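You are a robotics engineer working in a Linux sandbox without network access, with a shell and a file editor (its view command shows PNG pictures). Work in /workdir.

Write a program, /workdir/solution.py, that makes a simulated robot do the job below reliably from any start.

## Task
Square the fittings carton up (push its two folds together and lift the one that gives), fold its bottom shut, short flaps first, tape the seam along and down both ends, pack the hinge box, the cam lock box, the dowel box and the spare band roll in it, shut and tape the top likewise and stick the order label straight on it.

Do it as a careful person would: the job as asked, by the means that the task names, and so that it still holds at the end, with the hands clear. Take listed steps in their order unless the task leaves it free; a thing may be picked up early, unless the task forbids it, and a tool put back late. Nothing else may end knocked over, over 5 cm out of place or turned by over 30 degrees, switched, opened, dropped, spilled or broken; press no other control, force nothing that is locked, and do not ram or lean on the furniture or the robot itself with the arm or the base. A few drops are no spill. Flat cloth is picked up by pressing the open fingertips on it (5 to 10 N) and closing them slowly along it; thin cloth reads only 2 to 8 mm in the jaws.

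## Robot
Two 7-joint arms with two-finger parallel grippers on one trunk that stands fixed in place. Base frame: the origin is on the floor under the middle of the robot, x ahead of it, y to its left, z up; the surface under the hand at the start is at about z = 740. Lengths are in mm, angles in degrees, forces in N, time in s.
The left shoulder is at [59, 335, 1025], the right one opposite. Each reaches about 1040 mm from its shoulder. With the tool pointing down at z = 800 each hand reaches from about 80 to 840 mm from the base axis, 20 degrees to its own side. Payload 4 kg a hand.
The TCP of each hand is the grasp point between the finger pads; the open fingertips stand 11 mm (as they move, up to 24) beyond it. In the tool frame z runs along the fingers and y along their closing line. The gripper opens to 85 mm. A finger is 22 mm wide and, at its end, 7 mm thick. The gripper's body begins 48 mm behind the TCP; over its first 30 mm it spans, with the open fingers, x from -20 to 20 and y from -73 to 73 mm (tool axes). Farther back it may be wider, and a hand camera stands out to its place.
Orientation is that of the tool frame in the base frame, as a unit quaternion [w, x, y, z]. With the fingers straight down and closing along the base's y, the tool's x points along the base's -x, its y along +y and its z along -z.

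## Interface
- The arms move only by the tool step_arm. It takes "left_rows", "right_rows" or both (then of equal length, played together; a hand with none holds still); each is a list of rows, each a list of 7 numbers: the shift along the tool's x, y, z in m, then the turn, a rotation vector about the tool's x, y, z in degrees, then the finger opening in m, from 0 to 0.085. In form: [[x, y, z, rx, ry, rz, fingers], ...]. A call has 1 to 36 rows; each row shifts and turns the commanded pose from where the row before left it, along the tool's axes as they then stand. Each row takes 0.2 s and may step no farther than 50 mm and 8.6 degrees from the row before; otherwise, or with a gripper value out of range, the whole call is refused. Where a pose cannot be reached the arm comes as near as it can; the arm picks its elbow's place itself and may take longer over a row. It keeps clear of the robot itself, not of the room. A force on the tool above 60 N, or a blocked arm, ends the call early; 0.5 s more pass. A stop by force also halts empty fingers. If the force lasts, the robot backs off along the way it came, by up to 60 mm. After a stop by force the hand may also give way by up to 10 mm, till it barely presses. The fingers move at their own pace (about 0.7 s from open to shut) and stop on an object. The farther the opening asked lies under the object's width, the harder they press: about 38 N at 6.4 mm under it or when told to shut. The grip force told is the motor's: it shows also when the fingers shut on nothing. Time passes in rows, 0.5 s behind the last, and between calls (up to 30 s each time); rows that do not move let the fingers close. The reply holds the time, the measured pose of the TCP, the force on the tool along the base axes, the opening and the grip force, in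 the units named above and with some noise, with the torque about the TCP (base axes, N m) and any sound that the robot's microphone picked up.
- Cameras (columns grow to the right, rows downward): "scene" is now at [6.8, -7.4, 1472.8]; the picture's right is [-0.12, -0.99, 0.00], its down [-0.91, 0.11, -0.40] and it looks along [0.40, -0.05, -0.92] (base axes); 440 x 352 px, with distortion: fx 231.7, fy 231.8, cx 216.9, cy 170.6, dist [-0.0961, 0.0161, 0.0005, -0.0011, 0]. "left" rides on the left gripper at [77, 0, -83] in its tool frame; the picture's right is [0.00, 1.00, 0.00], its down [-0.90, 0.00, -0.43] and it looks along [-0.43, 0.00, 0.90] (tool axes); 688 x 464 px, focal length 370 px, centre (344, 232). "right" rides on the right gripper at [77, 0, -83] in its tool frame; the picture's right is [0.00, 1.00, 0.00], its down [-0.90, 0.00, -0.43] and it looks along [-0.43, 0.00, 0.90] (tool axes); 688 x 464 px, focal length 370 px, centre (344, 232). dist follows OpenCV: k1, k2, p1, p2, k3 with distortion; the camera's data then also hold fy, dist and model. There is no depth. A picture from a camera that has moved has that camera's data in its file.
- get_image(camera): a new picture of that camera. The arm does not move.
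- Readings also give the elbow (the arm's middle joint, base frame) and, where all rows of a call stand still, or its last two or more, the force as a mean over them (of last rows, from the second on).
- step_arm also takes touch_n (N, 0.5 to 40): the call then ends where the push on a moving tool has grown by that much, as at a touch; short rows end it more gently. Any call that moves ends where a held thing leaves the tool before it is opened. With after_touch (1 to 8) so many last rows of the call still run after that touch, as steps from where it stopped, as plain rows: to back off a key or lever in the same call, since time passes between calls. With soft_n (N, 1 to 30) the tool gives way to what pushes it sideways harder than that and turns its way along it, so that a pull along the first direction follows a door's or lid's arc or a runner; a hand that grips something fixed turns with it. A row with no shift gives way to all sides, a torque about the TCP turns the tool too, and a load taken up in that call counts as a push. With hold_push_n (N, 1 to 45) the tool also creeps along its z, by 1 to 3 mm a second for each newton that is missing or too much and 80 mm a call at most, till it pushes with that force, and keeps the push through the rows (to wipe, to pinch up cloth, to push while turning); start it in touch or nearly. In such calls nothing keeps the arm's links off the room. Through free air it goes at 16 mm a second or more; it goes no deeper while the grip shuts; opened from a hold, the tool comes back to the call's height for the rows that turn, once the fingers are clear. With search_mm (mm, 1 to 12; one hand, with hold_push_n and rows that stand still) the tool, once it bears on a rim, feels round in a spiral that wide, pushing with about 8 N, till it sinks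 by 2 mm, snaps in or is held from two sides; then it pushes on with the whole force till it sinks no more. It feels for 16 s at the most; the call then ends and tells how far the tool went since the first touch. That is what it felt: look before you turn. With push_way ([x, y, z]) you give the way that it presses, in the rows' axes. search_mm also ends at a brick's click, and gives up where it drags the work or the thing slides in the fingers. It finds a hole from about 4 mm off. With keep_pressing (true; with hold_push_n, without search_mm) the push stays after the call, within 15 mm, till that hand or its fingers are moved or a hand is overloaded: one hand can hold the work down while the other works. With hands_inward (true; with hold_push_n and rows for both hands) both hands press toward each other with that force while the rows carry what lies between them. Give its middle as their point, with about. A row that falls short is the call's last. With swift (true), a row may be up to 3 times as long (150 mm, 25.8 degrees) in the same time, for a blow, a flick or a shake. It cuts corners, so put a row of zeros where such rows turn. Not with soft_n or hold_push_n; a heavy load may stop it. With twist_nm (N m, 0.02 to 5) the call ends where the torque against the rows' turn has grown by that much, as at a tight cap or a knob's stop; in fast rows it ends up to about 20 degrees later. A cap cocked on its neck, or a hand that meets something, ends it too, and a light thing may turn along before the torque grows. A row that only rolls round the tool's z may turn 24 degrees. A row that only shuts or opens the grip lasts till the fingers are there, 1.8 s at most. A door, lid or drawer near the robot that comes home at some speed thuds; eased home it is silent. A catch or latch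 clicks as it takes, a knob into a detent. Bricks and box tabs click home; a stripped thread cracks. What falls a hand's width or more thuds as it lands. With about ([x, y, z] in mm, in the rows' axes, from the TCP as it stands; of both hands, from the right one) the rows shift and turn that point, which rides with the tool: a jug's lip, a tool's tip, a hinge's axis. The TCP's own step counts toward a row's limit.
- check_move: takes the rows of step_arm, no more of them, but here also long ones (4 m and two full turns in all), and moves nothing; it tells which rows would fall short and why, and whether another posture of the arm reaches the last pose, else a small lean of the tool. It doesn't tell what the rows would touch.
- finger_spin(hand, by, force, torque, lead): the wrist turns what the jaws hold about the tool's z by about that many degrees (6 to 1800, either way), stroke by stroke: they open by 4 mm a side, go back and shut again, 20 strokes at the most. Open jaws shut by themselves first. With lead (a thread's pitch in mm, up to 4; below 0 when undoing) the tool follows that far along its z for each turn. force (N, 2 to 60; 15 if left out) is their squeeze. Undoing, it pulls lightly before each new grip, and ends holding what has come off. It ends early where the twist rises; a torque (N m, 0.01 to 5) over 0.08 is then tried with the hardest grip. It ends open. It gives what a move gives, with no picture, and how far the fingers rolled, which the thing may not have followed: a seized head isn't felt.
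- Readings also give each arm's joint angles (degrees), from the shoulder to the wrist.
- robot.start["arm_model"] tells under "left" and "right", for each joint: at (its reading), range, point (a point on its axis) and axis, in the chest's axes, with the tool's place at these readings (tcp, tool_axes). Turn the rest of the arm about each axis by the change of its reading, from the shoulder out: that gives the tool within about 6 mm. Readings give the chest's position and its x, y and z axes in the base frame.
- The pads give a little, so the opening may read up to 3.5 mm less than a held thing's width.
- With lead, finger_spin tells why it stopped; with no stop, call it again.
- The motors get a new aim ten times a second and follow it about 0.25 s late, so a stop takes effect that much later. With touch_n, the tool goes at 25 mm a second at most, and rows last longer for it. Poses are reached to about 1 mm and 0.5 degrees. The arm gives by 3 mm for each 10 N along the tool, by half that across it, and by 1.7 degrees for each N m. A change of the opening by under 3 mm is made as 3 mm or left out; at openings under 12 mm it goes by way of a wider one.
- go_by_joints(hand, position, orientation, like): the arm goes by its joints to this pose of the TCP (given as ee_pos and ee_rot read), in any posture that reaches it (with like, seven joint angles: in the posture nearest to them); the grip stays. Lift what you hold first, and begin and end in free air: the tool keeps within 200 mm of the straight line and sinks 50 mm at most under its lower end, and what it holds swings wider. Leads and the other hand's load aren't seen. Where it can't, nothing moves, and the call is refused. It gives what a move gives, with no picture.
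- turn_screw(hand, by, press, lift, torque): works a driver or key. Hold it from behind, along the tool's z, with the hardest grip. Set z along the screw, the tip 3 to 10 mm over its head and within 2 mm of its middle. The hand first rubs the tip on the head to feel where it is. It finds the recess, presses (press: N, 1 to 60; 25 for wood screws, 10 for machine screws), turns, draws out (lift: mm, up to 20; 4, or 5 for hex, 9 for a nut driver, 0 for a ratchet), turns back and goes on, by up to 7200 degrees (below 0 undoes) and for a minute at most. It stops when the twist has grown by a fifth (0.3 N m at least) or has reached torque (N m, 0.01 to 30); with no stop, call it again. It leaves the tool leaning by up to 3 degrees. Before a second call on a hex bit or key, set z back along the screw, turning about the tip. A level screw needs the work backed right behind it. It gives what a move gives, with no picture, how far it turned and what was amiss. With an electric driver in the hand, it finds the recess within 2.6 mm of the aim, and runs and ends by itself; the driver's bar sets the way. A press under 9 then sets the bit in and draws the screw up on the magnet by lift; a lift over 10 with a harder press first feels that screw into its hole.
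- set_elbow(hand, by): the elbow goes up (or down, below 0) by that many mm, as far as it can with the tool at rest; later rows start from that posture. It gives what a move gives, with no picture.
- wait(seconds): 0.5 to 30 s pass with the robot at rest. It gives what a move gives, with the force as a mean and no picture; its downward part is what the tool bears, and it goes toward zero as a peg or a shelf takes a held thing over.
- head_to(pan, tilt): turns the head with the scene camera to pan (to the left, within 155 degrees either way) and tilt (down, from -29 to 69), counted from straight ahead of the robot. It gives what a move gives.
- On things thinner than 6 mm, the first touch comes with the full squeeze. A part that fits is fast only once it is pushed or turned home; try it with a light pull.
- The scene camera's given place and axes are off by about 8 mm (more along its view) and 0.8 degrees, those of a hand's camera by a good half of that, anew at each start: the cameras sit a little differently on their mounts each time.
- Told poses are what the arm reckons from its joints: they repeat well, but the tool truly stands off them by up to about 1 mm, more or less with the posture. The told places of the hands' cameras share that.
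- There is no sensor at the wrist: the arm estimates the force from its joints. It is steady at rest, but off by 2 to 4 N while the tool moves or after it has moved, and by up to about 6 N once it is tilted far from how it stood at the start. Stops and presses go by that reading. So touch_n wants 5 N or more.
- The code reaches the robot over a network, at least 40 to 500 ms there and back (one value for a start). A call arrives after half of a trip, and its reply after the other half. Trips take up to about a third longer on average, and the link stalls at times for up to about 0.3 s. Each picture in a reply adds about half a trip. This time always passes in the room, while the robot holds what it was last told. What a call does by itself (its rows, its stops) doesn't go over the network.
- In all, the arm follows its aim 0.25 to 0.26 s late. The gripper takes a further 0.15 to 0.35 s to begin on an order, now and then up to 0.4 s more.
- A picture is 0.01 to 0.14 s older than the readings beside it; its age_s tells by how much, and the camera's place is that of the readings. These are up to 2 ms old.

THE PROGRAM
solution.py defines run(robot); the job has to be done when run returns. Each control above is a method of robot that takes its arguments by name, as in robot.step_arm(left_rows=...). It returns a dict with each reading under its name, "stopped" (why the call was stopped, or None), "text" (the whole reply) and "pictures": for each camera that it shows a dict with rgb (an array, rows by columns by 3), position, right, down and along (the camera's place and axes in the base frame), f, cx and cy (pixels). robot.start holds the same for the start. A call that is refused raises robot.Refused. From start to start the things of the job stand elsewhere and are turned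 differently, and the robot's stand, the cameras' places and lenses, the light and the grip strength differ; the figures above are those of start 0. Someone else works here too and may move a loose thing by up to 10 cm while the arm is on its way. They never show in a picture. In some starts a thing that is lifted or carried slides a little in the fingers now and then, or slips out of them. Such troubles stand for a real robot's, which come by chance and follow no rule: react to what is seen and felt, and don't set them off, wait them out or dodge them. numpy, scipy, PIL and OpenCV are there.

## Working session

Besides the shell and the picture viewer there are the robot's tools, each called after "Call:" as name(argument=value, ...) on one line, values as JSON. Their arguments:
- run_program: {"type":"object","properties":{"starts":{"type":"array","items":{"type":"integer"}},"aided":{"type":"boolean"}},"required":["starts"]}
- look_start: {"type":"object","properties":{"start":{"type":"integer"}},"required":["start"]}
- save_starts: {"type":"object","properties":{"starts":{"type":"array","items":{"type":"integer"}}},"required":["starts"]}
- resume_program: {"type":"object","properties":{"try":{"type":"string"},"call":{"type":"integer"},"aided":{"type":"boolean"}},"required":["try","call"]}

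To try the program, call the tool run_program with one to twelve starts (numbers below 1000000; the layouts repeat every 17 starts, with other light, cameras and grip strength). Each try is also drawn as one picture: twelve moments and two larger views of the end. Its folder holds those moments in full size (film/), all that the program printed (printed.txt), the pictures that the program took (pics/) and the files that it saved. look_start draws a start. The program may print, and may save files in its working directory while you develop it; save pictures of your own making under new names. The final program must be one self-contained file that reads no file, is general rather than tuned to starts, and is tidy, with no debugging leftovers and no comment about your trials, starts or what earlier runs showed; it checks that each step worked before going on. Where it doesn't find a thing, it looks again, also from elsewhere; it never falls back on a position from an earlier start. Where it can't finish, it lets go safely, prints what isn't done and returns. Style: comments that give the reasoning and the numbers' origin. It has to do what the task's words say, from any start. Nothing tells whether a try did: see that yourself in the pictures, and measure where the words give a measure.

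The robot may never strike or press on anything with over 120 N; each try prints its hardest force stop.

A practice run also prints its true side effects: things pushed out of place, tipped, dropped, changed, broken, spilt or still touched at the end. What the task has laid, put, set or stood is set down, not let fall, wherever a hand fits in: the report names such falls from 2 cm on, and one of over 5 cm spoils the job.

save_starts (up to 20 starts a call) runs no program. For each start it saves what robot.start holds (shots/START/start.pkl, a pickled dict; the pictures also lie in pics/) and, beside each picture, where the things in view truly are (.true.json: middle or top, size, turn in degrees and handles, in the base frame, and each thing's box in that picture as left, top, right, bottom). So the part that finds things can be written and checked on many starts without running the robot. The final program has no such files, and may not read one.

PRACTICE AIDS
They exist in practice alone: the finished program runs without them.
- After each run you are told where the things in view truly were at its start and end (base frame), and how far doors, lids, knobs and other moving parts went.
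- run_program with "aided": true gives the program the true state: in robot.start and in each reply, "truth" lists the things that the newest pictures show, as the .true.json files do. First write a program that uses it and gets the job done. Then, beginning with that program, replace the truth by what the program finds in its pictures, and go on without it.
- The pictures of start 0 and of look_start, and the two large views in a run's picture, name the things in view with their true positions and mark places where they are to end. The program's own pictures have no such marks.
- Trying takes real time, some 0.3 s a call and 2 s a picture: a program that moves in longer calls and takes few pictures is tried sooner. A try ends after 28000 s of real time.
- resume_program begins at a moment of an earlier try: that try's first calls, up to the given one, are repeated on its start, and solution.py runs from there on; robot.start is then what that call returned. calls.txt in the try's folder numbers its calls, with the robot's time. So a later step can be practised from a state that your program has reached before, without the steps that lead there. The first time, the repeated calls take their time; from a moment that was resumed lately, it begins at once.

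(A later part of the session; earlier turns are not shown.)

```bash
cd /workdir && sed -n 1,380p src/skills.py
```

```text
# ---------------------------------------------------------------- looking about

def park(body, eyes, *hands):
    """Up and out to the hand's own side, with the camera to the front."""
    middle = (eyes.left + eyes.right) / 4
    body.fly(**{h: (vec(500, middle + SIDE[h] * 360, 1080), frame(leaning(X, 20), X)) for h in hands})


def views_from(body, eyes, **poses):
    body.fly(**{h: body.arm[h].within_reach(pose) for h, pose in poses.items()})
    return [eyes.view(h) for h in poses]


def find(body, eyes, *names):
    """Looks down on the table from one vantage after another. Returns the things that none of them shows."""
    for ahead, aside in ((230, 370), (200, 170), (370, 280), (90, 280)):
        if names:
            eye = {h: vec(eyes.front + ahead, (eyes.left + eyes.right) / 2 + SIDE[h] * aside, TABLE + 450)
                   for h in HANDS if h not in body.carrying}
            views = views_from(body, eyes, **{h: eye_pose(e, e - Z - SIDE[h] * .15 * Y, X) for h, e in eye.items()})
            views.append(eyes.view(SCENE))
            names = [name for name in names if not eyes.see(name, views)]
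    return names


def look_over(body, eyes, name):
    """A look from straight above with the nearer hand, which tells a thing's turn best."""
    point = eyes.place[name].middle
    hand = LEFT if point[1] > 60 else RIGHT
    return eyes.see(name, views_from(body, eyes, **{hand: eye_pose(point + 380 * Z, point, X)}))


def approach(body, eyes, name, hover, *cameras, close=None):
    """Someone may move a thing while the arm is on its way. So this flies to the poses that hover gives for its place
    and looks; if there is close, it goes on to those poses and looks again. Returns the place."""
    doubted = False
    for _ in range(4):
        before = eyes.place[name]
        body.fly(**hover(before))
        expect(eyes.look(name, *cameras), f'the {name} is not as expected')
        place, back = eyes.place[name], dict(body.aim)
        if place.near(before, 20, 10):
            if not close:
                return place
            poses = close(place)
            body.move(mm=25, **poses)
            if doubted or eyes.unmoved(name, *cameras):
                return place
            doubted = True
            body.move(**{h: back[h] for h in poses})
    raise Trouble(f'the {name} does not stay in its place')


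def survey(body, eyes):
    """Finds the table and the flat carton, and with the carton the errors of the cameras."""
    body.call('head_to', pan=0, tilt=52)
    body.shift(left=50 * Z, right=50 * Z)
    park(body, eyes, *HANDS)
    scene = eyes.view(SCENE)
    eyes.find_table(scene)
    expect(eyes.see(CARTON, [scene]) or not find(body, eyes, CARTON), 'the carton is not in sight')
    middle = eyes.place[CARTON].middle
    # Two views a hand, rolled a quarter turn apart, tell a camera's shift from its turn.
    views = views_from(body, eyes, **{h: eye_pose(middle + (-30, 130 * s, 440), middle + (-30, 100 * s, 0), X)
                                      for h, s in SIDE.items()})
    views += views_from(body, eyes, **{h: eye_pose(middle + (-100, 260 * s, 380), middle + (0, 60 * s, 0), s * Y)
                                       for h, s in SIDE.items()})
    expect(eyes.calibrate([scene, *views]), 'the views of the carton do not agree')
    eyes.find_table(scene)


# ---------------------------------------------------------------- squaring the carton up

ALONG = -30     # where the fingers meet the folds: toward the robot, but wholly on the walls
SLIDE = 70      # the carton slides this far to the right as it rises, away from the goods


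def drag_poses(flat, gap):
    """Shut fingertips on top of the flat carton; its left side lies a little lower."""
    return {h: by_tip(flat.at(-115 * s, ALONG + 10, gap + 11 - 1.5 * s), frame(leaning(flat.w, 15), flat.w))
            for h, s in SIDE.items()}


def drag(body, eyes, goal):
    """Shifts the flat carton, and turns it once it is clear of its neighbours."""
    def hover(flat):
        return {h: [body.arm[h].within_reach(drag_poses(flat, 200)[h]), drag_poses(flat, 0)[h]] for h in HANDS}

    flat = approach(body, eyes, CARTON, hover, *HANDS, SCENE, close=lambda flat: drag_poses(flat, 55))
    body.feel(**drag_poses(flat, 12))
    body.move(mm=5, rest=2, **drag_poses(flat, -7))
    way = [drag_poses(goal.but(yaw=yaw), -7) for yaw in np.linspace(flat.yaw, goal.yaw, 5)]
    body.move(mm=10, deg=4, **{h: [poses[h] for poses in way] for h in HANDS})
    body.move(mm=20, **drag_poses(goal, 40))
    body.shift(left=100 * Z, right=100 * Z)
    eyes.note(CARTON, goal)


def fold_poses(flat):
    """Shut fingertips at the two folds. Flat finger faces would lock both layers in dead centre,
    so they lean, and a corner meets the lower layer on the left and the upper one on the right."""
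    return (by_tip(flat.at(-203, ALONG, 2), frame(leaning(flat.u, 10), flat.w)),
            by_tip(flat.at(202, ALONG, 8), frame(leaning(-flat.u, 10), flat.w)))


def squared(flat):
    """Where the carton lies once it is square: its lower wall has not moved but for the slide."""
    return Place(*flat.at(SLIDE - 76)[:2], ON_SIDE, flat.yaw)


def square_up(body, eyes):
    """Squeezes the folds and lifts the right one on its arc."""
    def hover(flat):
        left, right = fold_poses(flat)
        return {LEFT: [body.arm[LEFT].within_reach(shifted(left, 200 * Z)), left],
                RIGHT: [body.arm[RIGHT].within_reach(shifted(right, 200 * Z)), right, shifted(right, 140 * Z - 150 * flat.u)]}

    def close(flat):
        expect(min(hand_gap(pose, eyes.others(CARTON)) for pose in fold_poses(flat)) > -2, 'there is no room at the folds')
        return {h: shifted(pose, 65 * Z) for h, pose in zip(HANDS, fold_poses(flat))}

    flat = approach(body, eyes, CARTON, hover, *HANDS, SCENE, close=close)
    u, (left, right) = flat.u, fold_poses(flat)
    body.feel(left=shifted(left, 4 * Z), right=shifted(right, 4 * Z))
    body.move(left=left, right=right)
    body.shift(left=28 * u, right=-28 * u, mm=3, rest=2)
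    tips = {h: body.pose(h)[0] + body.aim[h][1][:, 2] * tip_length(0) for h in HANDS}
    expect(abs((tips[RIGHT] - tips[LEFT]) @ u - 381) < 9, 'the fingers did not meet the folds')
    hub = tips[RIGHT] - 150 * (cos(2) * u + sin(2) * Z)

    def poses(angle):
        press = np.interp(angle, [10, 30, 50, 80], [16, 4, 2, 1])       # the squeeze fades as the fold gives
        short = np.interp(angle, [45, 80], [0, 5])                      # the finger rolls onto the corner
        lean = np.interp(angle, [20, 85], [10, 33])                     # clear of the rising left wall
        slide = np.interp(angle, [30, 85], [0, SLIDE]) * u
        roll = 7 * ((cos(10) - cos(lean)) * u + (sin(lean) - sin(10)) * Z)
        diagonal = unit((220 + 150 * cos(angle)) * u + 150 * sin(angle) * Z)
        arc = (150 - short) * (cos(angle) * u + sin(angle) * Z)
        tip = hub + slide + arc - press * diagonal
        tilt = next((t for t in range(0, 31) if body.arm[RIGHT].room(by_tip(tip, turned(u, t) @ right[1])) > 25), 30)
        return (by_tip(tips[LEFT] + slide + press * u + roll, frame(leaning(u, lean), flat.w)),
                by_tip(tip + 10 * sin(tilt) * Z, turned(u, tilt) @ right[1]))

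    way = [poses(a) for a in (10, 20, 30, 45, 60, 75, 85)]
    body.move(left=[p[0] for p in way], right=[p[1] for p in way], mm=8)
    body.shift(left=-25 * u + 30 * Z)
    body.shift(left=-50 * u + 170 * Z)
    crease_corners(body, squared(flat))


def crease_corners(body, box):
    """The corners spring back by 43 degrees, so they are creased that far past square. A finger on top does it:
    a push from the side would only slide the carton. The right hand keeps it up until that finger is there."""
    def on_top(angle, gap):
        top = box.at(-45 + 150 * cos(angle), ALONG / 2, HALF_WIDTH + 150 * (sin(angle) - 1) + 2 + gap)
        return by_tip(top, frame(leaning(box.u, 15), box.w))

    body.move(left=on_top(90, 40), rest=0)
    body.move(left=on_top(90, -4), mm=6, rest=2)
    expect(body.lag(LEFT)[2] > 1.5, 'the carton has not risen')
    body.shift(right=15 * Z + 6 * box.u, mm=5, rest=0)
    body.shift(right=60 * Z + 90 * box.u)
    body.move(left=[on_top(angle, -5) for angle in range(95, 136, 5)] + [on_top(135, -8)], mm=8)
    body.wait(CREASE_TIME - 2)
    body.move(left=[on_top(angle, 0) for angle in (135, 127, 118, 109, 100, 92)] + [on_top(92, 15)], mm=8)
    body.shift(left=70 * Z - 90 * box.u)


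# ---------------------------------------------------------------- carrying the carton

SPREAD = 60     # of the fingertips that hold the carton: both stay on its 96 mm wall


def wall_pose(hand, place, half, tilt, inner):
    """Fingertips on the wall that lies half from the middle, along u for the right hand and against it for the left.

    The hand leans out to clear wall and flaps, more so with its camera on the inner side, and is swung about u by tilt."""
    out, (lean, side) = -SIDE[hand] * place.u, (48, -1) if inner else (33, 1)
    down = turned(place.u, tilt) @ -Z
    R = frame(cos(lean) * down - sin(lean) * out, side * out)
    return by_tip(place.middle + half * out + 10 * side * R[:, 0], R, SPREAD)


class Carry:
    """A way for the carton between both hands, by its ends or its long walls.

    A flip lifts it and turns its near side up; otherwise it slides on the table."""

    def __init__(self, body, start, end, by_ends, flip):
        self.arm, self.half = body.arm, HALF_LENGTH if by_ends else HALF_WIDTH
        change = wrap(end.yaw - start.yaw, 180)
        self.start = start = start.but(yaw=start.yaw + (0 if by_ends else 90)).facing(-90)     # u to the right hand
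        self.end = end = end.but(yaw=start.yaw + change)
        turn = 90 if flip else 0
        way = [(start.toward(end, f), turn * f) for f in np.linspace(0, 1, 5)]
        if flip:    # the farthest corner is 146 from the middle
            way = [(start, 0)] + [(p.but(z=TABLE + 165), t) for p, t in way] + [(end.but(z=end.middle[2] - 1), turn)]
        higher = 18 if end.middle[2] < ON_SIDE else 0       # on its bottom it is so low that the hands would meet things
        self.way = [(Place(*p.middle + turned(p.u, turn - t) @ Z * higher, p.yaw), t) for p, t in way]
        # On its side the carton stays square only between fingertips that lie one over the other.
        tilts = range(30, 76, 5) if flip else (-35, 35, 45) if start.middle[2] == ON_SIDE else range(-30, 31, 10)
        self.inner, self.tilt, self.margin = {}, {}, 60
        for h, arm in body.arm.items():
            # The wrist's roll ends where the camera points at the shoulder.
            self.inner[h] = any(unit((arm.shoulder - p.middle)[:2]) @ p.u[:2] * -SIDE[h] > cos(30) for p, _ in way)
            rooms = {tilt: arm.room(*[wall_pose(h, p, self.half, tilt - t, self.inner[h]) for p, t in self.way[:2] + self.way[-2:]])
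                     for tilt in tilts}
            self.tilt[h] = max(rooms, key=lambda tilt: min(rooms[tilt], 60) - abs(tilt - turn * .6) / 3)
            self.margin = min(self.margin, rooms[self.tilt[h]])

    def poses(self, gap, part=slice(None)):
        return {h: [wall_pose(h, p, self.half + gap, self.tilt[h] - t, self.inner[h]) for p, t in self.way[part]] for h in HANDS}

    def off(self, place, height, wish):
        """Poses well out from the walls and their flaps, tilted as near to each hand's wish as the arm reaches."""
        poses = {}
        for h, arm in self.arm.items():
            options = [wall_pose(h, place.but(z=height), self.half + 48, wish[h] + change, self.inner[h])
                       for change in sorted(range(-60, 61, 10), key=abs)]
            poses[h] = arm.within_reach(max(options, key=lambda pose: min(arm.room(pose), 10)))
        return poses

    def above(self, place):
        return self.off(place, max(place.middle[2] + 175, TABLE + 245), dict.fromkeys(HANDS, 15))

    def beside(self, index):
        place, turn = self.way[index]
        return self.off(place, place.middle[2] + 70, {h: self.tilt[h] - turn for h in HANDS})


def carry(body, eyes, end, by_ends=True, flip=False):
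    """Squeezes the carton between both hands and brings it to end."""
    def hover(place):
        plan = Carry(body, place, end, by_ends, flip)
        return {h: [pose] + plan.poses(0)[h] for h, pose in plan.above(plan.start).items()}

    def squeeze(place):
        """Each hand aims 7 mm into the wall, which takes some 10 N."""
        return (body.lag(RIGHT) - body.lag(LEFT)) @ place.u

    plan = Carry(body, approach(body, eyes, CARTON, hover, *HANDS, SCENE), end, by_ends, flip)
    first, last = slice(1), slice(-1, None)
    body.feel(**{h: [pose] + plan.poses(22, first)[h] for h, pose in plan.beside(0).items()})
    # From this near only the head sees it whole.
    expect(not (eyes.look(CARTON, SCENE) and not eyes.place[CARTON].near(plan.start.but(yaw=eyes.place[CARTON].yaw), 22, 1)),
           'the carton has been moved')
    body.move(mm=5, rest=2, **plan.poses(-7, first))
    expect(7 < squeeze(plan.start) < 22, 'the carton is not between the hands')
    body.move(mm=15, deg=5, rest=2, **plan.poses(-7, slice(1, None)))
    held = squeeze(plan.end)
    body.move(mm=8, **plan.poses(22, last))
    body.move(**{h: [plan.beside(-1)[h], pose] for h, pose in plan.above(plan.end).items()})
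    expect(held > 5, 'the carton slipped out of the hands')


def swing(body, eyes, goal):
    """Slides and yaws the standing carton: by its ends while they point more to the sides, else by its long walls."""
    while not eyes.place[CARTON].near(goal, 25, 7):
        start = eyes.place[CARTON].facing(0)
        end = goal.but(z=start.middle[2]).facing(start.yaw)
        for change in (-133, -47, 47, 133):
            if min(start.yaw, end.yaw) + 8 < change < max(start.yaw, end.yaw) - 8:
                end = start.toward(end, (change - start.yaw) / (end.yaw - start.yaw))
        carry(body, eyes, end, abs(wrap((start.yaw + end.yaw) / 2, 180)) > 47)
        eyes.note(CARTON, end)


# ---------------------------------------------------------------- folding the flaps

CREASE_TIME = 10        # a crease held this long springs back by 40 %; longer gains nothing


def flap_pose(hinge, inward, angle, R, radius, gap=0):
    """Fingertips on the outer face of a flap that is folded inward by angle."""
    along, face = cos(angle) * Z + sin(angle) * inward, sin(angle) * Z - cos(angle) * inward
    corner = 10.5 * abs(R[:, 0] @ face) + 6.5 * abs(R[:, 1] @ face)
    return by_tip(hinge + radius * along + (2.5 + corner + gap) * face, R)


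def fold_short_flaps(body, eyes):
    """Folds both at once, as one alone would push the carton away. Creased to 130 degrees,
    just short of the goods, they come to rest near 78."""
    def pose(box, hand, angle, gap=0):
        inward = SIDE[hand] * box.facing(-90).u
        hinge = box.at(z=SHORT_HINGE) - (HALF_LENGTH - 1.5) * inward
        return flap_pose(hinge, inward, angle, frame(leaning(inward, 15), -inward), 55, gap)

    def hover(box):
        return {h: [body.arm[h].within_reach(shifted(pose(box, h, 0, 35), 100 * Z)), pose(box, h, 130)] for h in HANDS}

    box = approach(body, eyes, CARTON, hover, *HANDS, SCENE).facing(-90)
    body.feel(**{h: pose(box, h, 0, 18) for h in HANDS})
    body.move(mm=8, **{h: [pose(box, h, a) for a in range(0, 91, 15)] for h in HANDS})
    stopped = body.move(mm=5, touch=20, **{h: [pose(box, h, a) for a in (105, 118, 130)] for h in HANDS})
    body.wait(CREASE_TIME)
    body.move(mm=8, **{h: [pose(box, h, a) for a in (115, 100, 85, 62)[2 * stopped:]] for h in HANDS})
    body.shift(**{h: 90 * Z - SIDE[h] * 70 * box.u for h in HANDS})


def fold_long_flaps(body, eyes):
    """A long flap jams on the short ones unless these lie flat, so the left hand holds them down
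    for the right flap, which then holds them for the left one."""
    def hinge(box, hand):
        return box.at(-70, SIDE[hand] * (HALF_WIDTH - 1.5), LONG_HINGE)

    def on_edge(box, angle, gap=0):
        """Pressing on the flap's edge pins the light carton, where a push on its face would slide it."""
        w, press = box.w, np.interp(angle, [10, 35], [4.5, 1.5]) - gap
        point = (FLAP - press) * (cos(angle) * Z + sin(angle) * w) + 1.5 * (sin(angle) * Z - cos(angle) * w)
        return by_tip(hinge(box, RIGHT) + point, frame(leaning(w, np.interp(angle, [15, 45], [20, 40])), -w))

    def on_face(box, hand, angle, lean, radius, gap=0):
        inward = -SIDE[hand] * box.w
        return flap_pose(hinge(box, hand), inward, angle, frame(leaning(inward, lean), -box.w), radius, gap)

    def holding(box, height=0):
        return by_tip(box.at(0, 30, LONG_HINGE - 6 + height), frame(leaning(-box.w, 10), -box.w), 85)

    def hover(box):
        box = box.facing(0)
        return {RIGHT: [shifted(on_edge(box, 0, 70), -80 * box.w), on_edge(box, 0), on_edge(box, 60)],
                LEFT: [body.arm[LEFT].within_reach(shifted(holding(box, 135), 40 * box.w)), holding(box)]}

    box = approach(body, eyes, CARTON, hover, *HANDS, SCENE).facing(0)
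    body.move(left=holding(box, 100))
    body.feel(left=holding(box, 35))
    body.move(left=holding(box), mm=8)
    body.move(right=on_edge(box, 0, 20))
    body.move(right=[on_edge(box, a) for a in (0, 5, 10, 15, 20, 27, 35, 45)]
              + [on_face(box, RIGHT, a, 50, r) for a, r in ((60, 60), (75, 52), (90, 45), (101, 45))], mm=5, rest=2)
    expect(norm(body.lag(RIGHT)) < 13, 'the right long flap jams')
    body.move(left=holding(box, 105))
    body.move(left=[shifted(on_face(box, LEFT, 0, 30, 50, 25), 60 * Z), on_face(box, LEFT, 0, 30, 50, 15)])
    body.move(left=[on_face(box, LEFT, a, 30, 50) for a in (0, 15, 30, 45, 60, 75, 90, 99)], mm=8, rest=2)
    expect(norm(body.lag(LEFT)) < 13, 'the left long flap jams')
    body.wait(CREASE_TIME)
    body.shift(mm=10, **{h: 70 * Z + SIDE[h] * 40 * box.w for h in HANDS})
    body.shift(**{h: 50 * Z + SIDE[h] * 70 * box.w for h in HANDS})


# ---------------------------------------------------------------- taping

ROLLER = vec(180, 32, 8)    # in the tool's axes, with the gun gripped just behind its roll
DOWN = -47      # of the roller under the top: half way down the ends
FAR_LEAN = 6
LEAN = 80       # on the near end; the blade cuts at 39


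def gun_pose(box, u, height, lean):
    """The pose that has the roller u along the seam and height over the top, with the gun nose down
    and its handle leaning toward the near end."""
    R = frame(box.w, leaning(box.u, lean))
    return box.at(u, 0, HALF_HEIGHT + height) - R @ ROLLER, R


def beside_pose(box):
    """The left fingertips on the left flap, leaning away from the gun's path."""
    return by_tip(box.at(0, 53, HALF_HEIGHT - 2), frame(leaning(-box.w, 45), -box.w), 60)


def handle_pose(gun, height=0):
    return gun.at(z=GUN_GRIP + height), frame(-Z, gun.u)


def hold_shut(body, eyes):
    """The left fingertips, one on each long flap, hold the near end down."""
    def pose(box, height=0):
        box = box.facing(0)
        return by_tip(box.at(-75, 0, HALF_HEIGHT - 9 + height), frame(leaning(box.u, 12), -box.u), 56)

    def hover(box):
        eye = box.at(z=330) - 260 * box.facing(0).w
        return {LEFT: [body.arm[LEFT].within_reach(pose(box, 130)), pose(box)],
                RIGHT: body.arm[RIGHT].within_reach(eye_pose(eye, box.middle, -box.facing(0).w))}

    box = approach(body, eyes, CARTON, hover, *HANDS, SCENE)
    body.move(left=pose(box, 70))
    body.move(left=pose(box), mm=8, rest=2)
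```

```bash
cd /workdir && sed -n 380,740p src/skills.py
```

```text
    body.move(left=pose(box), mm=8, rest=2)
    expect(4 < body.lag(LEFT)[2] < 14, 'the long flaps do not lie shut')
    return box.facing(0)


def take_gun(body, eyes):
    def hover(gun):
        return {RIGHT: [body.arm[RIGHT].within_reach((*handle_pose(gun, 240), 50)), handle_pose(gun)]}

    gun = approach(body, eyes, GUN, hover, RIGHT, close=lambda gun: {RIGHT: handle_pose(gun, 70)})
    body.feel(right=handle_pose(gun))
    body.grip(RIGHT, 0)
    expect(19 < body.opening(RIGHT) < 25, 'the handle of the tape gun is not in the fingers')
    body.carrying[RIGHT], eyes.level = GUN, 0
    eyes.level = gun_slide(eyes)[2]     # it still lies level, so this much is the camera's error
    body.move(right=handle_pose(gun, 30), mm=10, rest=0)
    body.move(right=[handle_pose(gun, 80), body.arm[RIGHT].within_reach(handle_pose(gun, 300))], mm=30, rest=0)


def gun_slide(eyes):
    """How the gun lies in the hand now, by its roll: its weight turns it a little between the pads."""
    roll = (GUN_MODEL.solids()[0] - GUN_GRIP * Z) * (1, -1, -1)
    slide = eyes.slide(RIGHT, GUN_MODEL.colour, [roll], (6, .1, 8), RIGHT)
    return np.zeros(3) if slide is None else slide - (0, 0, eyes.level)


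def lay_gun(body, eyes, home):
    body.fly(right=body.arm[RIGHT].within_reach(handle_pose(home, 300)))
    body.move(right=handle_pose(home, 110))
    slide = gun_slide(eyes)
    body.move(right=despite(slide, handle_pose(home, 40)), rest=0)
    body.move(right=despite(slide, handle_pose(home)), mm=5, rest=2)
    del body.carrying[RIGHT]
    body.grip(RIGHT, 50)
    body.move(right=[handle_pose(home, 60), body.arm[RIGHT].within_reach(handle_pose(home, 240))])
    eyes.note(GUN, home)


def tape_seam(body, eyes, box):
    """Up the far end, along the seam and down the near end, where a tilt brings the blade down.

    The tape takes from about 5 N on, and 1 N m pries a weak grip open: the gun leans so that the lever stays short."""
    def way(*points):
        poses = [despite(slide, gun_pose(box, *point)) for point in points]
        return [shifted(pose, -pose[1] @ bent) for pose in poses]

    def roll(normal, wanted, *points):
        """Rolls through the points, and takes what the hand then is held off too little or too much, in mm,
        for the gun having given in the jaws. Returns that."""
        body.move(right=way(*points), mm=4, deg=2.5, rest=2)
        miss = np.clip(wanted - (body.lag(RIGHT) - free) @ normal, -3, 3)
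        bent[:] += miss * normal @ body.aim[RIGHT][1]
        return miss

    def tape_end(side, lean, heights):
        """Presses on an end and rolls over it, again and harder until the tape is heard to unwind, once in 20 mm."""
        normal, (first, *others) = side * box.u, [(side * 117, height, lean) for height in heights]
        for _ in range(3):
            body.heard = ''
            for _ in range(3):
                if roll(normal, 4, first) < 1:
                    break
            body.move(right=way(*others), mm=4, rest=2)
            if body.heard.count('rip') - body.heard.count('snap') >= 3:
                return True
            bent[:] += 2 * normal @ body.aim[RIGHT][1]
        return False

    slide, bent = np.zeros(3), np.zeros(3)
    body.fly(right=way((160, 40, 0), (145, DOWN, 0), (118, 8, 0), (40, 8, 0), (-40, 8, 25), (-105, 8, 55), (-117, -9, LEAN),
                       (-117, DOWN, LEAN), (-145, DOWN, 30)))
    slide = gun_slide(eyes)
    expect(abs(slide[2]) < 13 and abs(slide[0]) < 15, 'the tape gun has slid in the fingers')
    body.move(right=way((150, 40, 0), (145, -30, 0)), mm=15, rest=3)
    free = body.lag(RIGHT)
    ends = tape_end(1, FAR_LEAN, (-30, DOWN, -5))
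    roll(Z, 5, (119, 8, 0), (117, 16, 0), (105, 15, 0), (98, 8, 0))
    roll(Z, 5, (40, 8, 0))
    # The tape now holds the flaps: the left hand makes way and pins the carton from the side.
    aside = beside_pose(box)
    body.shift(left=50 * Z)
    body.shift(left=100 * box.w)
    body.fly(left=shifted(aside, 45 * Z + 15 * box.w))
    body.move(left=shifted(aside, 20 * Z))
    body.move(left=aside, mm=6)
    roll(Z, 5, (0, 8, 10), (-40, 8, 27))
    roll(Z, 5, (-80, 8, 44), (-100, 8, 52))
    body.move(right=way((-116, 8, 64), (-121, 2, 74)), mm=3, deg=2.5, rest=0)
    ends &= tape_end(-1, LEAN, (-9, -28, DOWN))
    body.heard = ''
    body.move(right=way((-120, DOWN, 55)), mm=8, deg=4, rest=0)
    for u, lean in ((-120, 40), (-122, 35), (-122, 30), (-120, 26)):
        body.heard = ''
        body.move(right=way((u, DOWN, lean)), mm=4, deg=2, rest=2)
        if cut := body.heard.rstrip().endswith('snap'):
            break
    body.move(right=way((-145, DOWN, 30)), mm=6)
    body.move(right=way((-150, 60, 20)))
    body.shift(left=40 * Z, mm=15)
    body.move(left=body.arm[LEFT].within_reach(shifted(aside, 110 * Z + 50 * box.w)))
    return ends and cut


def bare_seam(body, eyes):
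    """The shares of the seam and of the near end's tape that show bare card, which is paler than tape."""
    def hover(box):
        box = box.facing(0)
        return {LEFT: body.arm[LEFT].within_reach(eye_pose(box.at(-210, 20, 270), box.at(-90, 0, 40), box.w))}

    box = approach(body, eyes, CARTON, hover, LEFT, SCENE).facing(0)
    view = eyes.view(LEFT)

    def depth(points):
        r, g, b = np.moveaxis(view.read(view.rgb, view.project(box.put(np.array(points)))), -1, 0)
        return np.median((r - b) / (r + g + b + .05), axis=-1)

    card = np.median(depth([[(u, w, HALF_HEIGHT) for w in (-60, -45, 45, 60)] for u in range(-100, 101, 10)]))
    top = depth([[(u, w, HALF_HEIGHT) for w in (-12, -8, 8, 12)] for u in range(-105, 106, 5)])
    end = depth([[(-HALF_LENGTH, w, HALF_HEIGHT - down) for w in (-12, -6, 6, 12)] for down in range(6, 39, 4)])
    return np.mean(top < 1.35 * card), np.mean(end < 1.35 * card)


# ---------------------------------------------------------------- the goods

# Where each goes: along the carton, and in the first or second row.
SLOTS = dict(zip(GOODS, ((-47, 0), (55, 0), (-50, 1), (50, 1))))


def good_size(eyes, name):
    return np.ptp(eyes.model[name].solids()[0], axis=0)


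def grip_height(size):
    """Low enough for a full hold, with the fingertips still clear of the flat carton."""
    return np.clip(size[2], 28, 36)


def pick_poses(body, eyes, name, good, obstacles):
    """The grip on a good that keeps off the obstacles and that the left arm reaches best, tilted no more than it must.

    Returns its gap to the obstacles, the grip, and a pose over it."""
    size = good_size(eyes, name)
    arm, point = body.arm[LEFT], good.but(z=TABLE + grip_height(size)).middle
    away = unit((point - arm.shoulder) * vec(1, 1, 0))
    options = []
    for way in (good.u, -good.u) if size[0] > size[1] + 1 else [heading(a) for a in range(-120, 121, 30)]:
        tilted = [frame(leaning(away, tilt), way) for tilt in range(0, 31, 3)]
        R = next((R for R in tilted if arm.room((point + 55 * Z, R)) > 3), tilted[-1])
        above = arm.within_reach((point + 200 * Z, R, 85))
        strain = body.route(LEFT, above)[0]
        for spare in (26, 14):
            opening = min(85, size[1] + spare)
            gap = min(hand_gap((point + up * Z, R, opening), obstacles) for up in (0, 30, 60, 100))
            options.append((strain - 5 * min(gap, 8) - spare / 2, gap, (point, R, opening), above))
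    return min(options, key=lambda option: option[0])[1:]


def take_good(body, eyes, name):
    def hover(good):
        _, grip, above = pick_poses(body, eyes, name, good, eyes.others(name))
        return {LEFT: [above, grip]}

    def close(good):
        return {LEFT: shifted(pick_poses(body, eyes, name, good, eyes.others(name))[1], 55 * Z)}

    approach(body, eyes, name, hover, LEFT, close=close)
    grip = shifted(body.aim[LEFT], -55 * Z)
    body.feel(left=grip)
    expect(body.lag(LEFT)[2] < 5, f'the fingers came down on the {name}')
    body.grip(LEFT, good_size(eyes, name)[1] - 4)
    body.wait(.5)
    expect(body.now['left_grip_force'] > 5, f'the {name} is not in the fingers')
    body.carrying[LEFT] = name
    body.move(left=[shifted(grip[:2], 55 * Z), body.arm[LEFT].within_reach(shifted(grip[:2], carrying_height(eyes) * Z))], mm=25)


def carrying_height(eyes):
    """Just over the other goods, or over the open flaps."""
    return 85 if eyes.model[CARTON] is FLAT else 220


def set_aside(body, eyes, zone):
    """Sets the good that the left hand holds down on a free spot outside the zone."""
    name, arm, R = body.carrying[LEFT], body.arm[LEFT], frame(-Z, X)
    size = good_size(eyes, name)
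    spots = eyes.spots(20, size[0] / 2 + 25)
    with_fingers = np.mgrid[-1:1:7j, -1:1:7j].reshape(2, -1).T * (size[:2] / 2 + (0, 25))
    others = eyes.others(name)[::3]
    others = np.vstack([np.c_[others[:, :2], np.full(len(others), 10)], zone])

    def merit(spot):
        gap, room = clearance(others, spot + with_fingers), arm.room((vec(*spot, TABLE + 100), R))
        return min(gap, 20) + min(room, 40) / 2 - abs(spot[1] - 350) / 50

    spot = max(spots[spots[:, 1] > eyes.place[CARTON].middle[1] + 150], key=merit)
    point = vec(*spot, TABLE + grip_height(size))
    body.fly(left=[arm.within_reach((point + carrying_height(eyes) * Z, R)), (point, R)])
    body.move(left=(point + 70 * Z, R))
    body.feel(left=(point + 35 * Z, R))
    body.move(left=(point, R), mm=5, rest=2)
    del body.carrying[LEFT]
    body.grip(LEFT, min(85, size[1] + 16))
    body.move(left=[(point + 60 * Z, R), arm.within_reach((point + 200 * Z, R))])
    eyes.note(name, Place(*point, 0))


def pack_pose(box, u, w, lean, height):
    """The hand fits between the flaps only with its fingers closing across the carton and its camera toward
    the middle. It is then 136 wide in 150, so it has to lean by a degree for each mm that it goes aside."""
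    return box.at(u, w, FLOOR + height - box.middle[2]), frame(leaning(box.w, lean), -np.sign(u) * box.u)


def watch_pose(body, box):
    """The right hand's camera looks into the carton from the right."""
    return body.arm[RIGHT].within_reach(eye_pose(box.middle + (-60, -270, 300), box.middle, -Y))


def put_good(body, eyes):
    """Sets the good down in its slot. The hand can't get near a long wall,
    so the first row is then pushed up to it with shut fingers."""
    name = body.carrying[LEFT]
    size, (u, row) = good_size(eyes, name), SLOTS[name]
    w, lean = (-19, -15) if row else (13, 10)
    low = grip_height(size) * cos(lean) + size[1] / 2 * abs(sin(lean))

    def hover(box):
        box = box.facing(-90)
        return {LEFT: [body.arm[LEFT].within_reach(pack_pose(box, u, 0, 0, 240)), pack_pose(box, u, 13, 10, 35),
                       pack_pose(box, u, -24, -17, 35)]}

    def pose(w, lean, height):
        return pack_pose(box, u, w, lean, height)

    box = approach(body, eyes, CARTON, hover, RIGHT, SCENE).facing(-90)
    if body.now['left_grip_force'] < 5:
        raise Slipped(f'the {body.carrying.pop(LEFT)} is no longer in the fingers')
    body.move(left=pose(0, 0, 225))
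    try:
        body.feel(left=pose(0, 0, max(98, low + 60)))
        # A good that has slipped in may lie in the slot: this one then goes on top of it.
        blocked = body.move(left=pose(w, lean, low + 38), mm=5, deg=3, touch=12)
        for height in (26, 14, 4, 0):
            if not blocked:
                body.move(left=pose(w, lean, low + height), mm=5, rest=2)
                blocked = height > 4 and body.lag(LEFT)[2] > 8
        del body.carrying[LEFT], eyes.place[name]
        body.grip(LEFT, size[1] + 6)
        body.move(left=pose(w, lean, 72 + 30 * blocked), mm=8)
        if not row and not blocked:
            body.move(left=[(*pose(0, 0, 72), 0), pose(-25, -17, 68)], mm=8, deg=5)
            if not body.move(left=pose(-25, -17, 35), mm=5, touch=12):
                body.move(left=[pose(HALF_WIDTH - 3 - size[1] - 13, 8, 35), pose(0, 0, 40)], mm=5, deg=4)
    finally:
        if body.pose(LEFT)[0][2] < FLOOR + 90:
            body.move(left=pose(0, 0, 90), mm=15, rest=0)
        body.move(left=pose(0, 0, 230), mm=20)


# ---------------------------------------------------------------- the label

def label_pose(label, way, tilt, opening=0, back=0):
    """Fingertips over and under the label's near left corner, pointing off its length by way."""
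    ahead = heading(label.yaw + way)
    R = frame(leaning(ahead, 90 - tilt), np.cross(ahead, Z))
    return by_tip(label.at(-28, 15) - back * R[:, 2], R, opening)


def take_label(body, eyes):
    """The right arm is too near to lay its hand level there, so the left one reaches across.

    Returns the way that the fingers point on the label."""
    obstacles = eyes.others(LABEL)

    def best_grip(label):
        def merit(grip):
            poses = [label_pose(label, *grip, 26, back) for back in (0, 45)]
            gap = min(min(hand_gap(pose, obstacles) for pose in poses), 6)
            return min(body.arm[LEFT].room(*poses), 25) + 3 * gap - abs(grip[0] + 70) / 5 - grip[1] / 2
        return max(((way, tilt) for way in range(-90, -45, 4) for tilt in (8, 12, 16, 20, 24, 28)), key=merit)

    def hover(label):
        grip = best_grip(label)
        before = label_pose(label, *grip, 26, 45)
        return {LEFT: [body.arm[LEFT].within_reach(shifted(before, 130 * Z)), before, label_pose(label, *grip)],
                RIGHT: body.arm[RIGHT].within_reach(eye_pose(label.middle + (20, -30, 400), label.middle, X))}

    def close(label):
        return {LEFT: shifted(label_pose(label, *best_grip(label), 26, 45), 35 * Z)}

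    label = approach(body, eyes, LABEL, hover, RIGHT, close=close)
    way, tilt = best_grip(label)
    body.feel(left=[label_pose(label, way, tilt, 26, 45), label_pose(label, way, tilt, 26)])
    body.grip(LEFT, 0)
    body.carrying[LEFT] = LABEL
    body.shift(left=-20 * label.u + 25 * Z, mm=3)
    body.shift(left=-40 * label.u + 120 * Z, mm=20)
    return way


def label_place(box):
    """As the leaflet shows it: in the middle of one long flap, along the seam."""
    box = box.facing(0)
    return Place(*box.at(0, 40, HALF_HEIGHT), box.yaw)


def label_spot(body, box, way):
    """The carton's place, yawed as little as lets the left hand lie level beside it."""
    def merit(goal):
        pose = label_pose(label_place(goal), way, 10)
        return min(body.arm[LEFT].room(pose, shifted(pose, 110 * Z - 100 * pose[1][:, 2])), 25) - abs(goal.yaw - box.yaw) / 2
    return max([box] + [box.but(yaw=yaw) for yaw in (-25, -35, -45, -55)], key=merit)


def stick_label(body, eyes, way):
    """The right hand sticks the free side down, the left one slides out, and the right one presses it all on."""
    def held(box, height):
        return shifted(label_pose(label_place(box), way, 10), height * Z)

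    def hover(box):
        box = box.facing(0)
        return {LEFT: [held(box, 110), held(box, 9)],
                RIGHT: body.arm[RIGHT].within_reach(eye_pose(box.at(30, -110, 360), box.at(0, 30, 50), box.u))}

    def dab(u, w, gap):
        return by_tip(place.at(u, w, gap), frame(leaning(place.w, 20), place.u))

    box = approach(body, eyes, CARTON, hover, RIGHT, SCENE)
    place = label_place(box)
    body.move(left=held(box, 45), mm=15, rest=3)
    p, R, _ = label_pose(place, way, 0)
    slide = eyes.slide(LEFT, LABEL_MODEL.colour, [(s - p) @ R for s in LABEL_MODEL.at(place)], (6, 4, 6), RIGHT)
    if slide is None:
        raise Slipped(f'the {body.carrying.pop(LEFT)} is not in the fingers')
    low = despite(slide, held(box, 9))
    body.move(left=[shifted(low, 30 * Z), low], mm=4, rest=2)
    body.fly(right=[dab(15, -15, 110), dab(15, -15, 0)])
    body.move(right=dab(15, -15, 20), mm=20)
    body.move(right=dab(15, -15, -5), mm=5, rest=2)
    del body.carrying[LEFT]
    body.move(left=(*shifted(low, 7 * Z)[:2], 16), rest=3)
    body.shift(left=-45 * low[1][:, 2], mm=3)
    body.shift(left=-60 * low[1][:, 2] + 120 * Z)
    spots = [(u, w) for w in (-20, 0, 20) for u in (32, 11, -11, -32)]
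    body.move(right=[dab(15, -15, 14)] + [dab(u, w, gap) for u, w in spots for gap in (14, -5, -5, 14)], mm=10)
    body.shift(right=80 * Z)


def label_skew(body, eyes):
    """By how many degrees the label on the carton is off the seam; None if there is none."""
    def hover(box):
        return {RIGHT: body.arm[RIGHT].within_reach(eye_pose(box.at(z=380), box.middle, X))}

    place = label_place(approach(body, eyes, CARTON, hover, RIGHT, SCENE))
    view = eyes.view(RIGHT)
    found, _, share, _ = fit(LABEL_MODEL, place, [view], [view.hidden], reaches=(25, 14, 8, 4, 3))
    return abs(wrap(found.yaw - place.yaw, 180)) if share > SEEN else None
```

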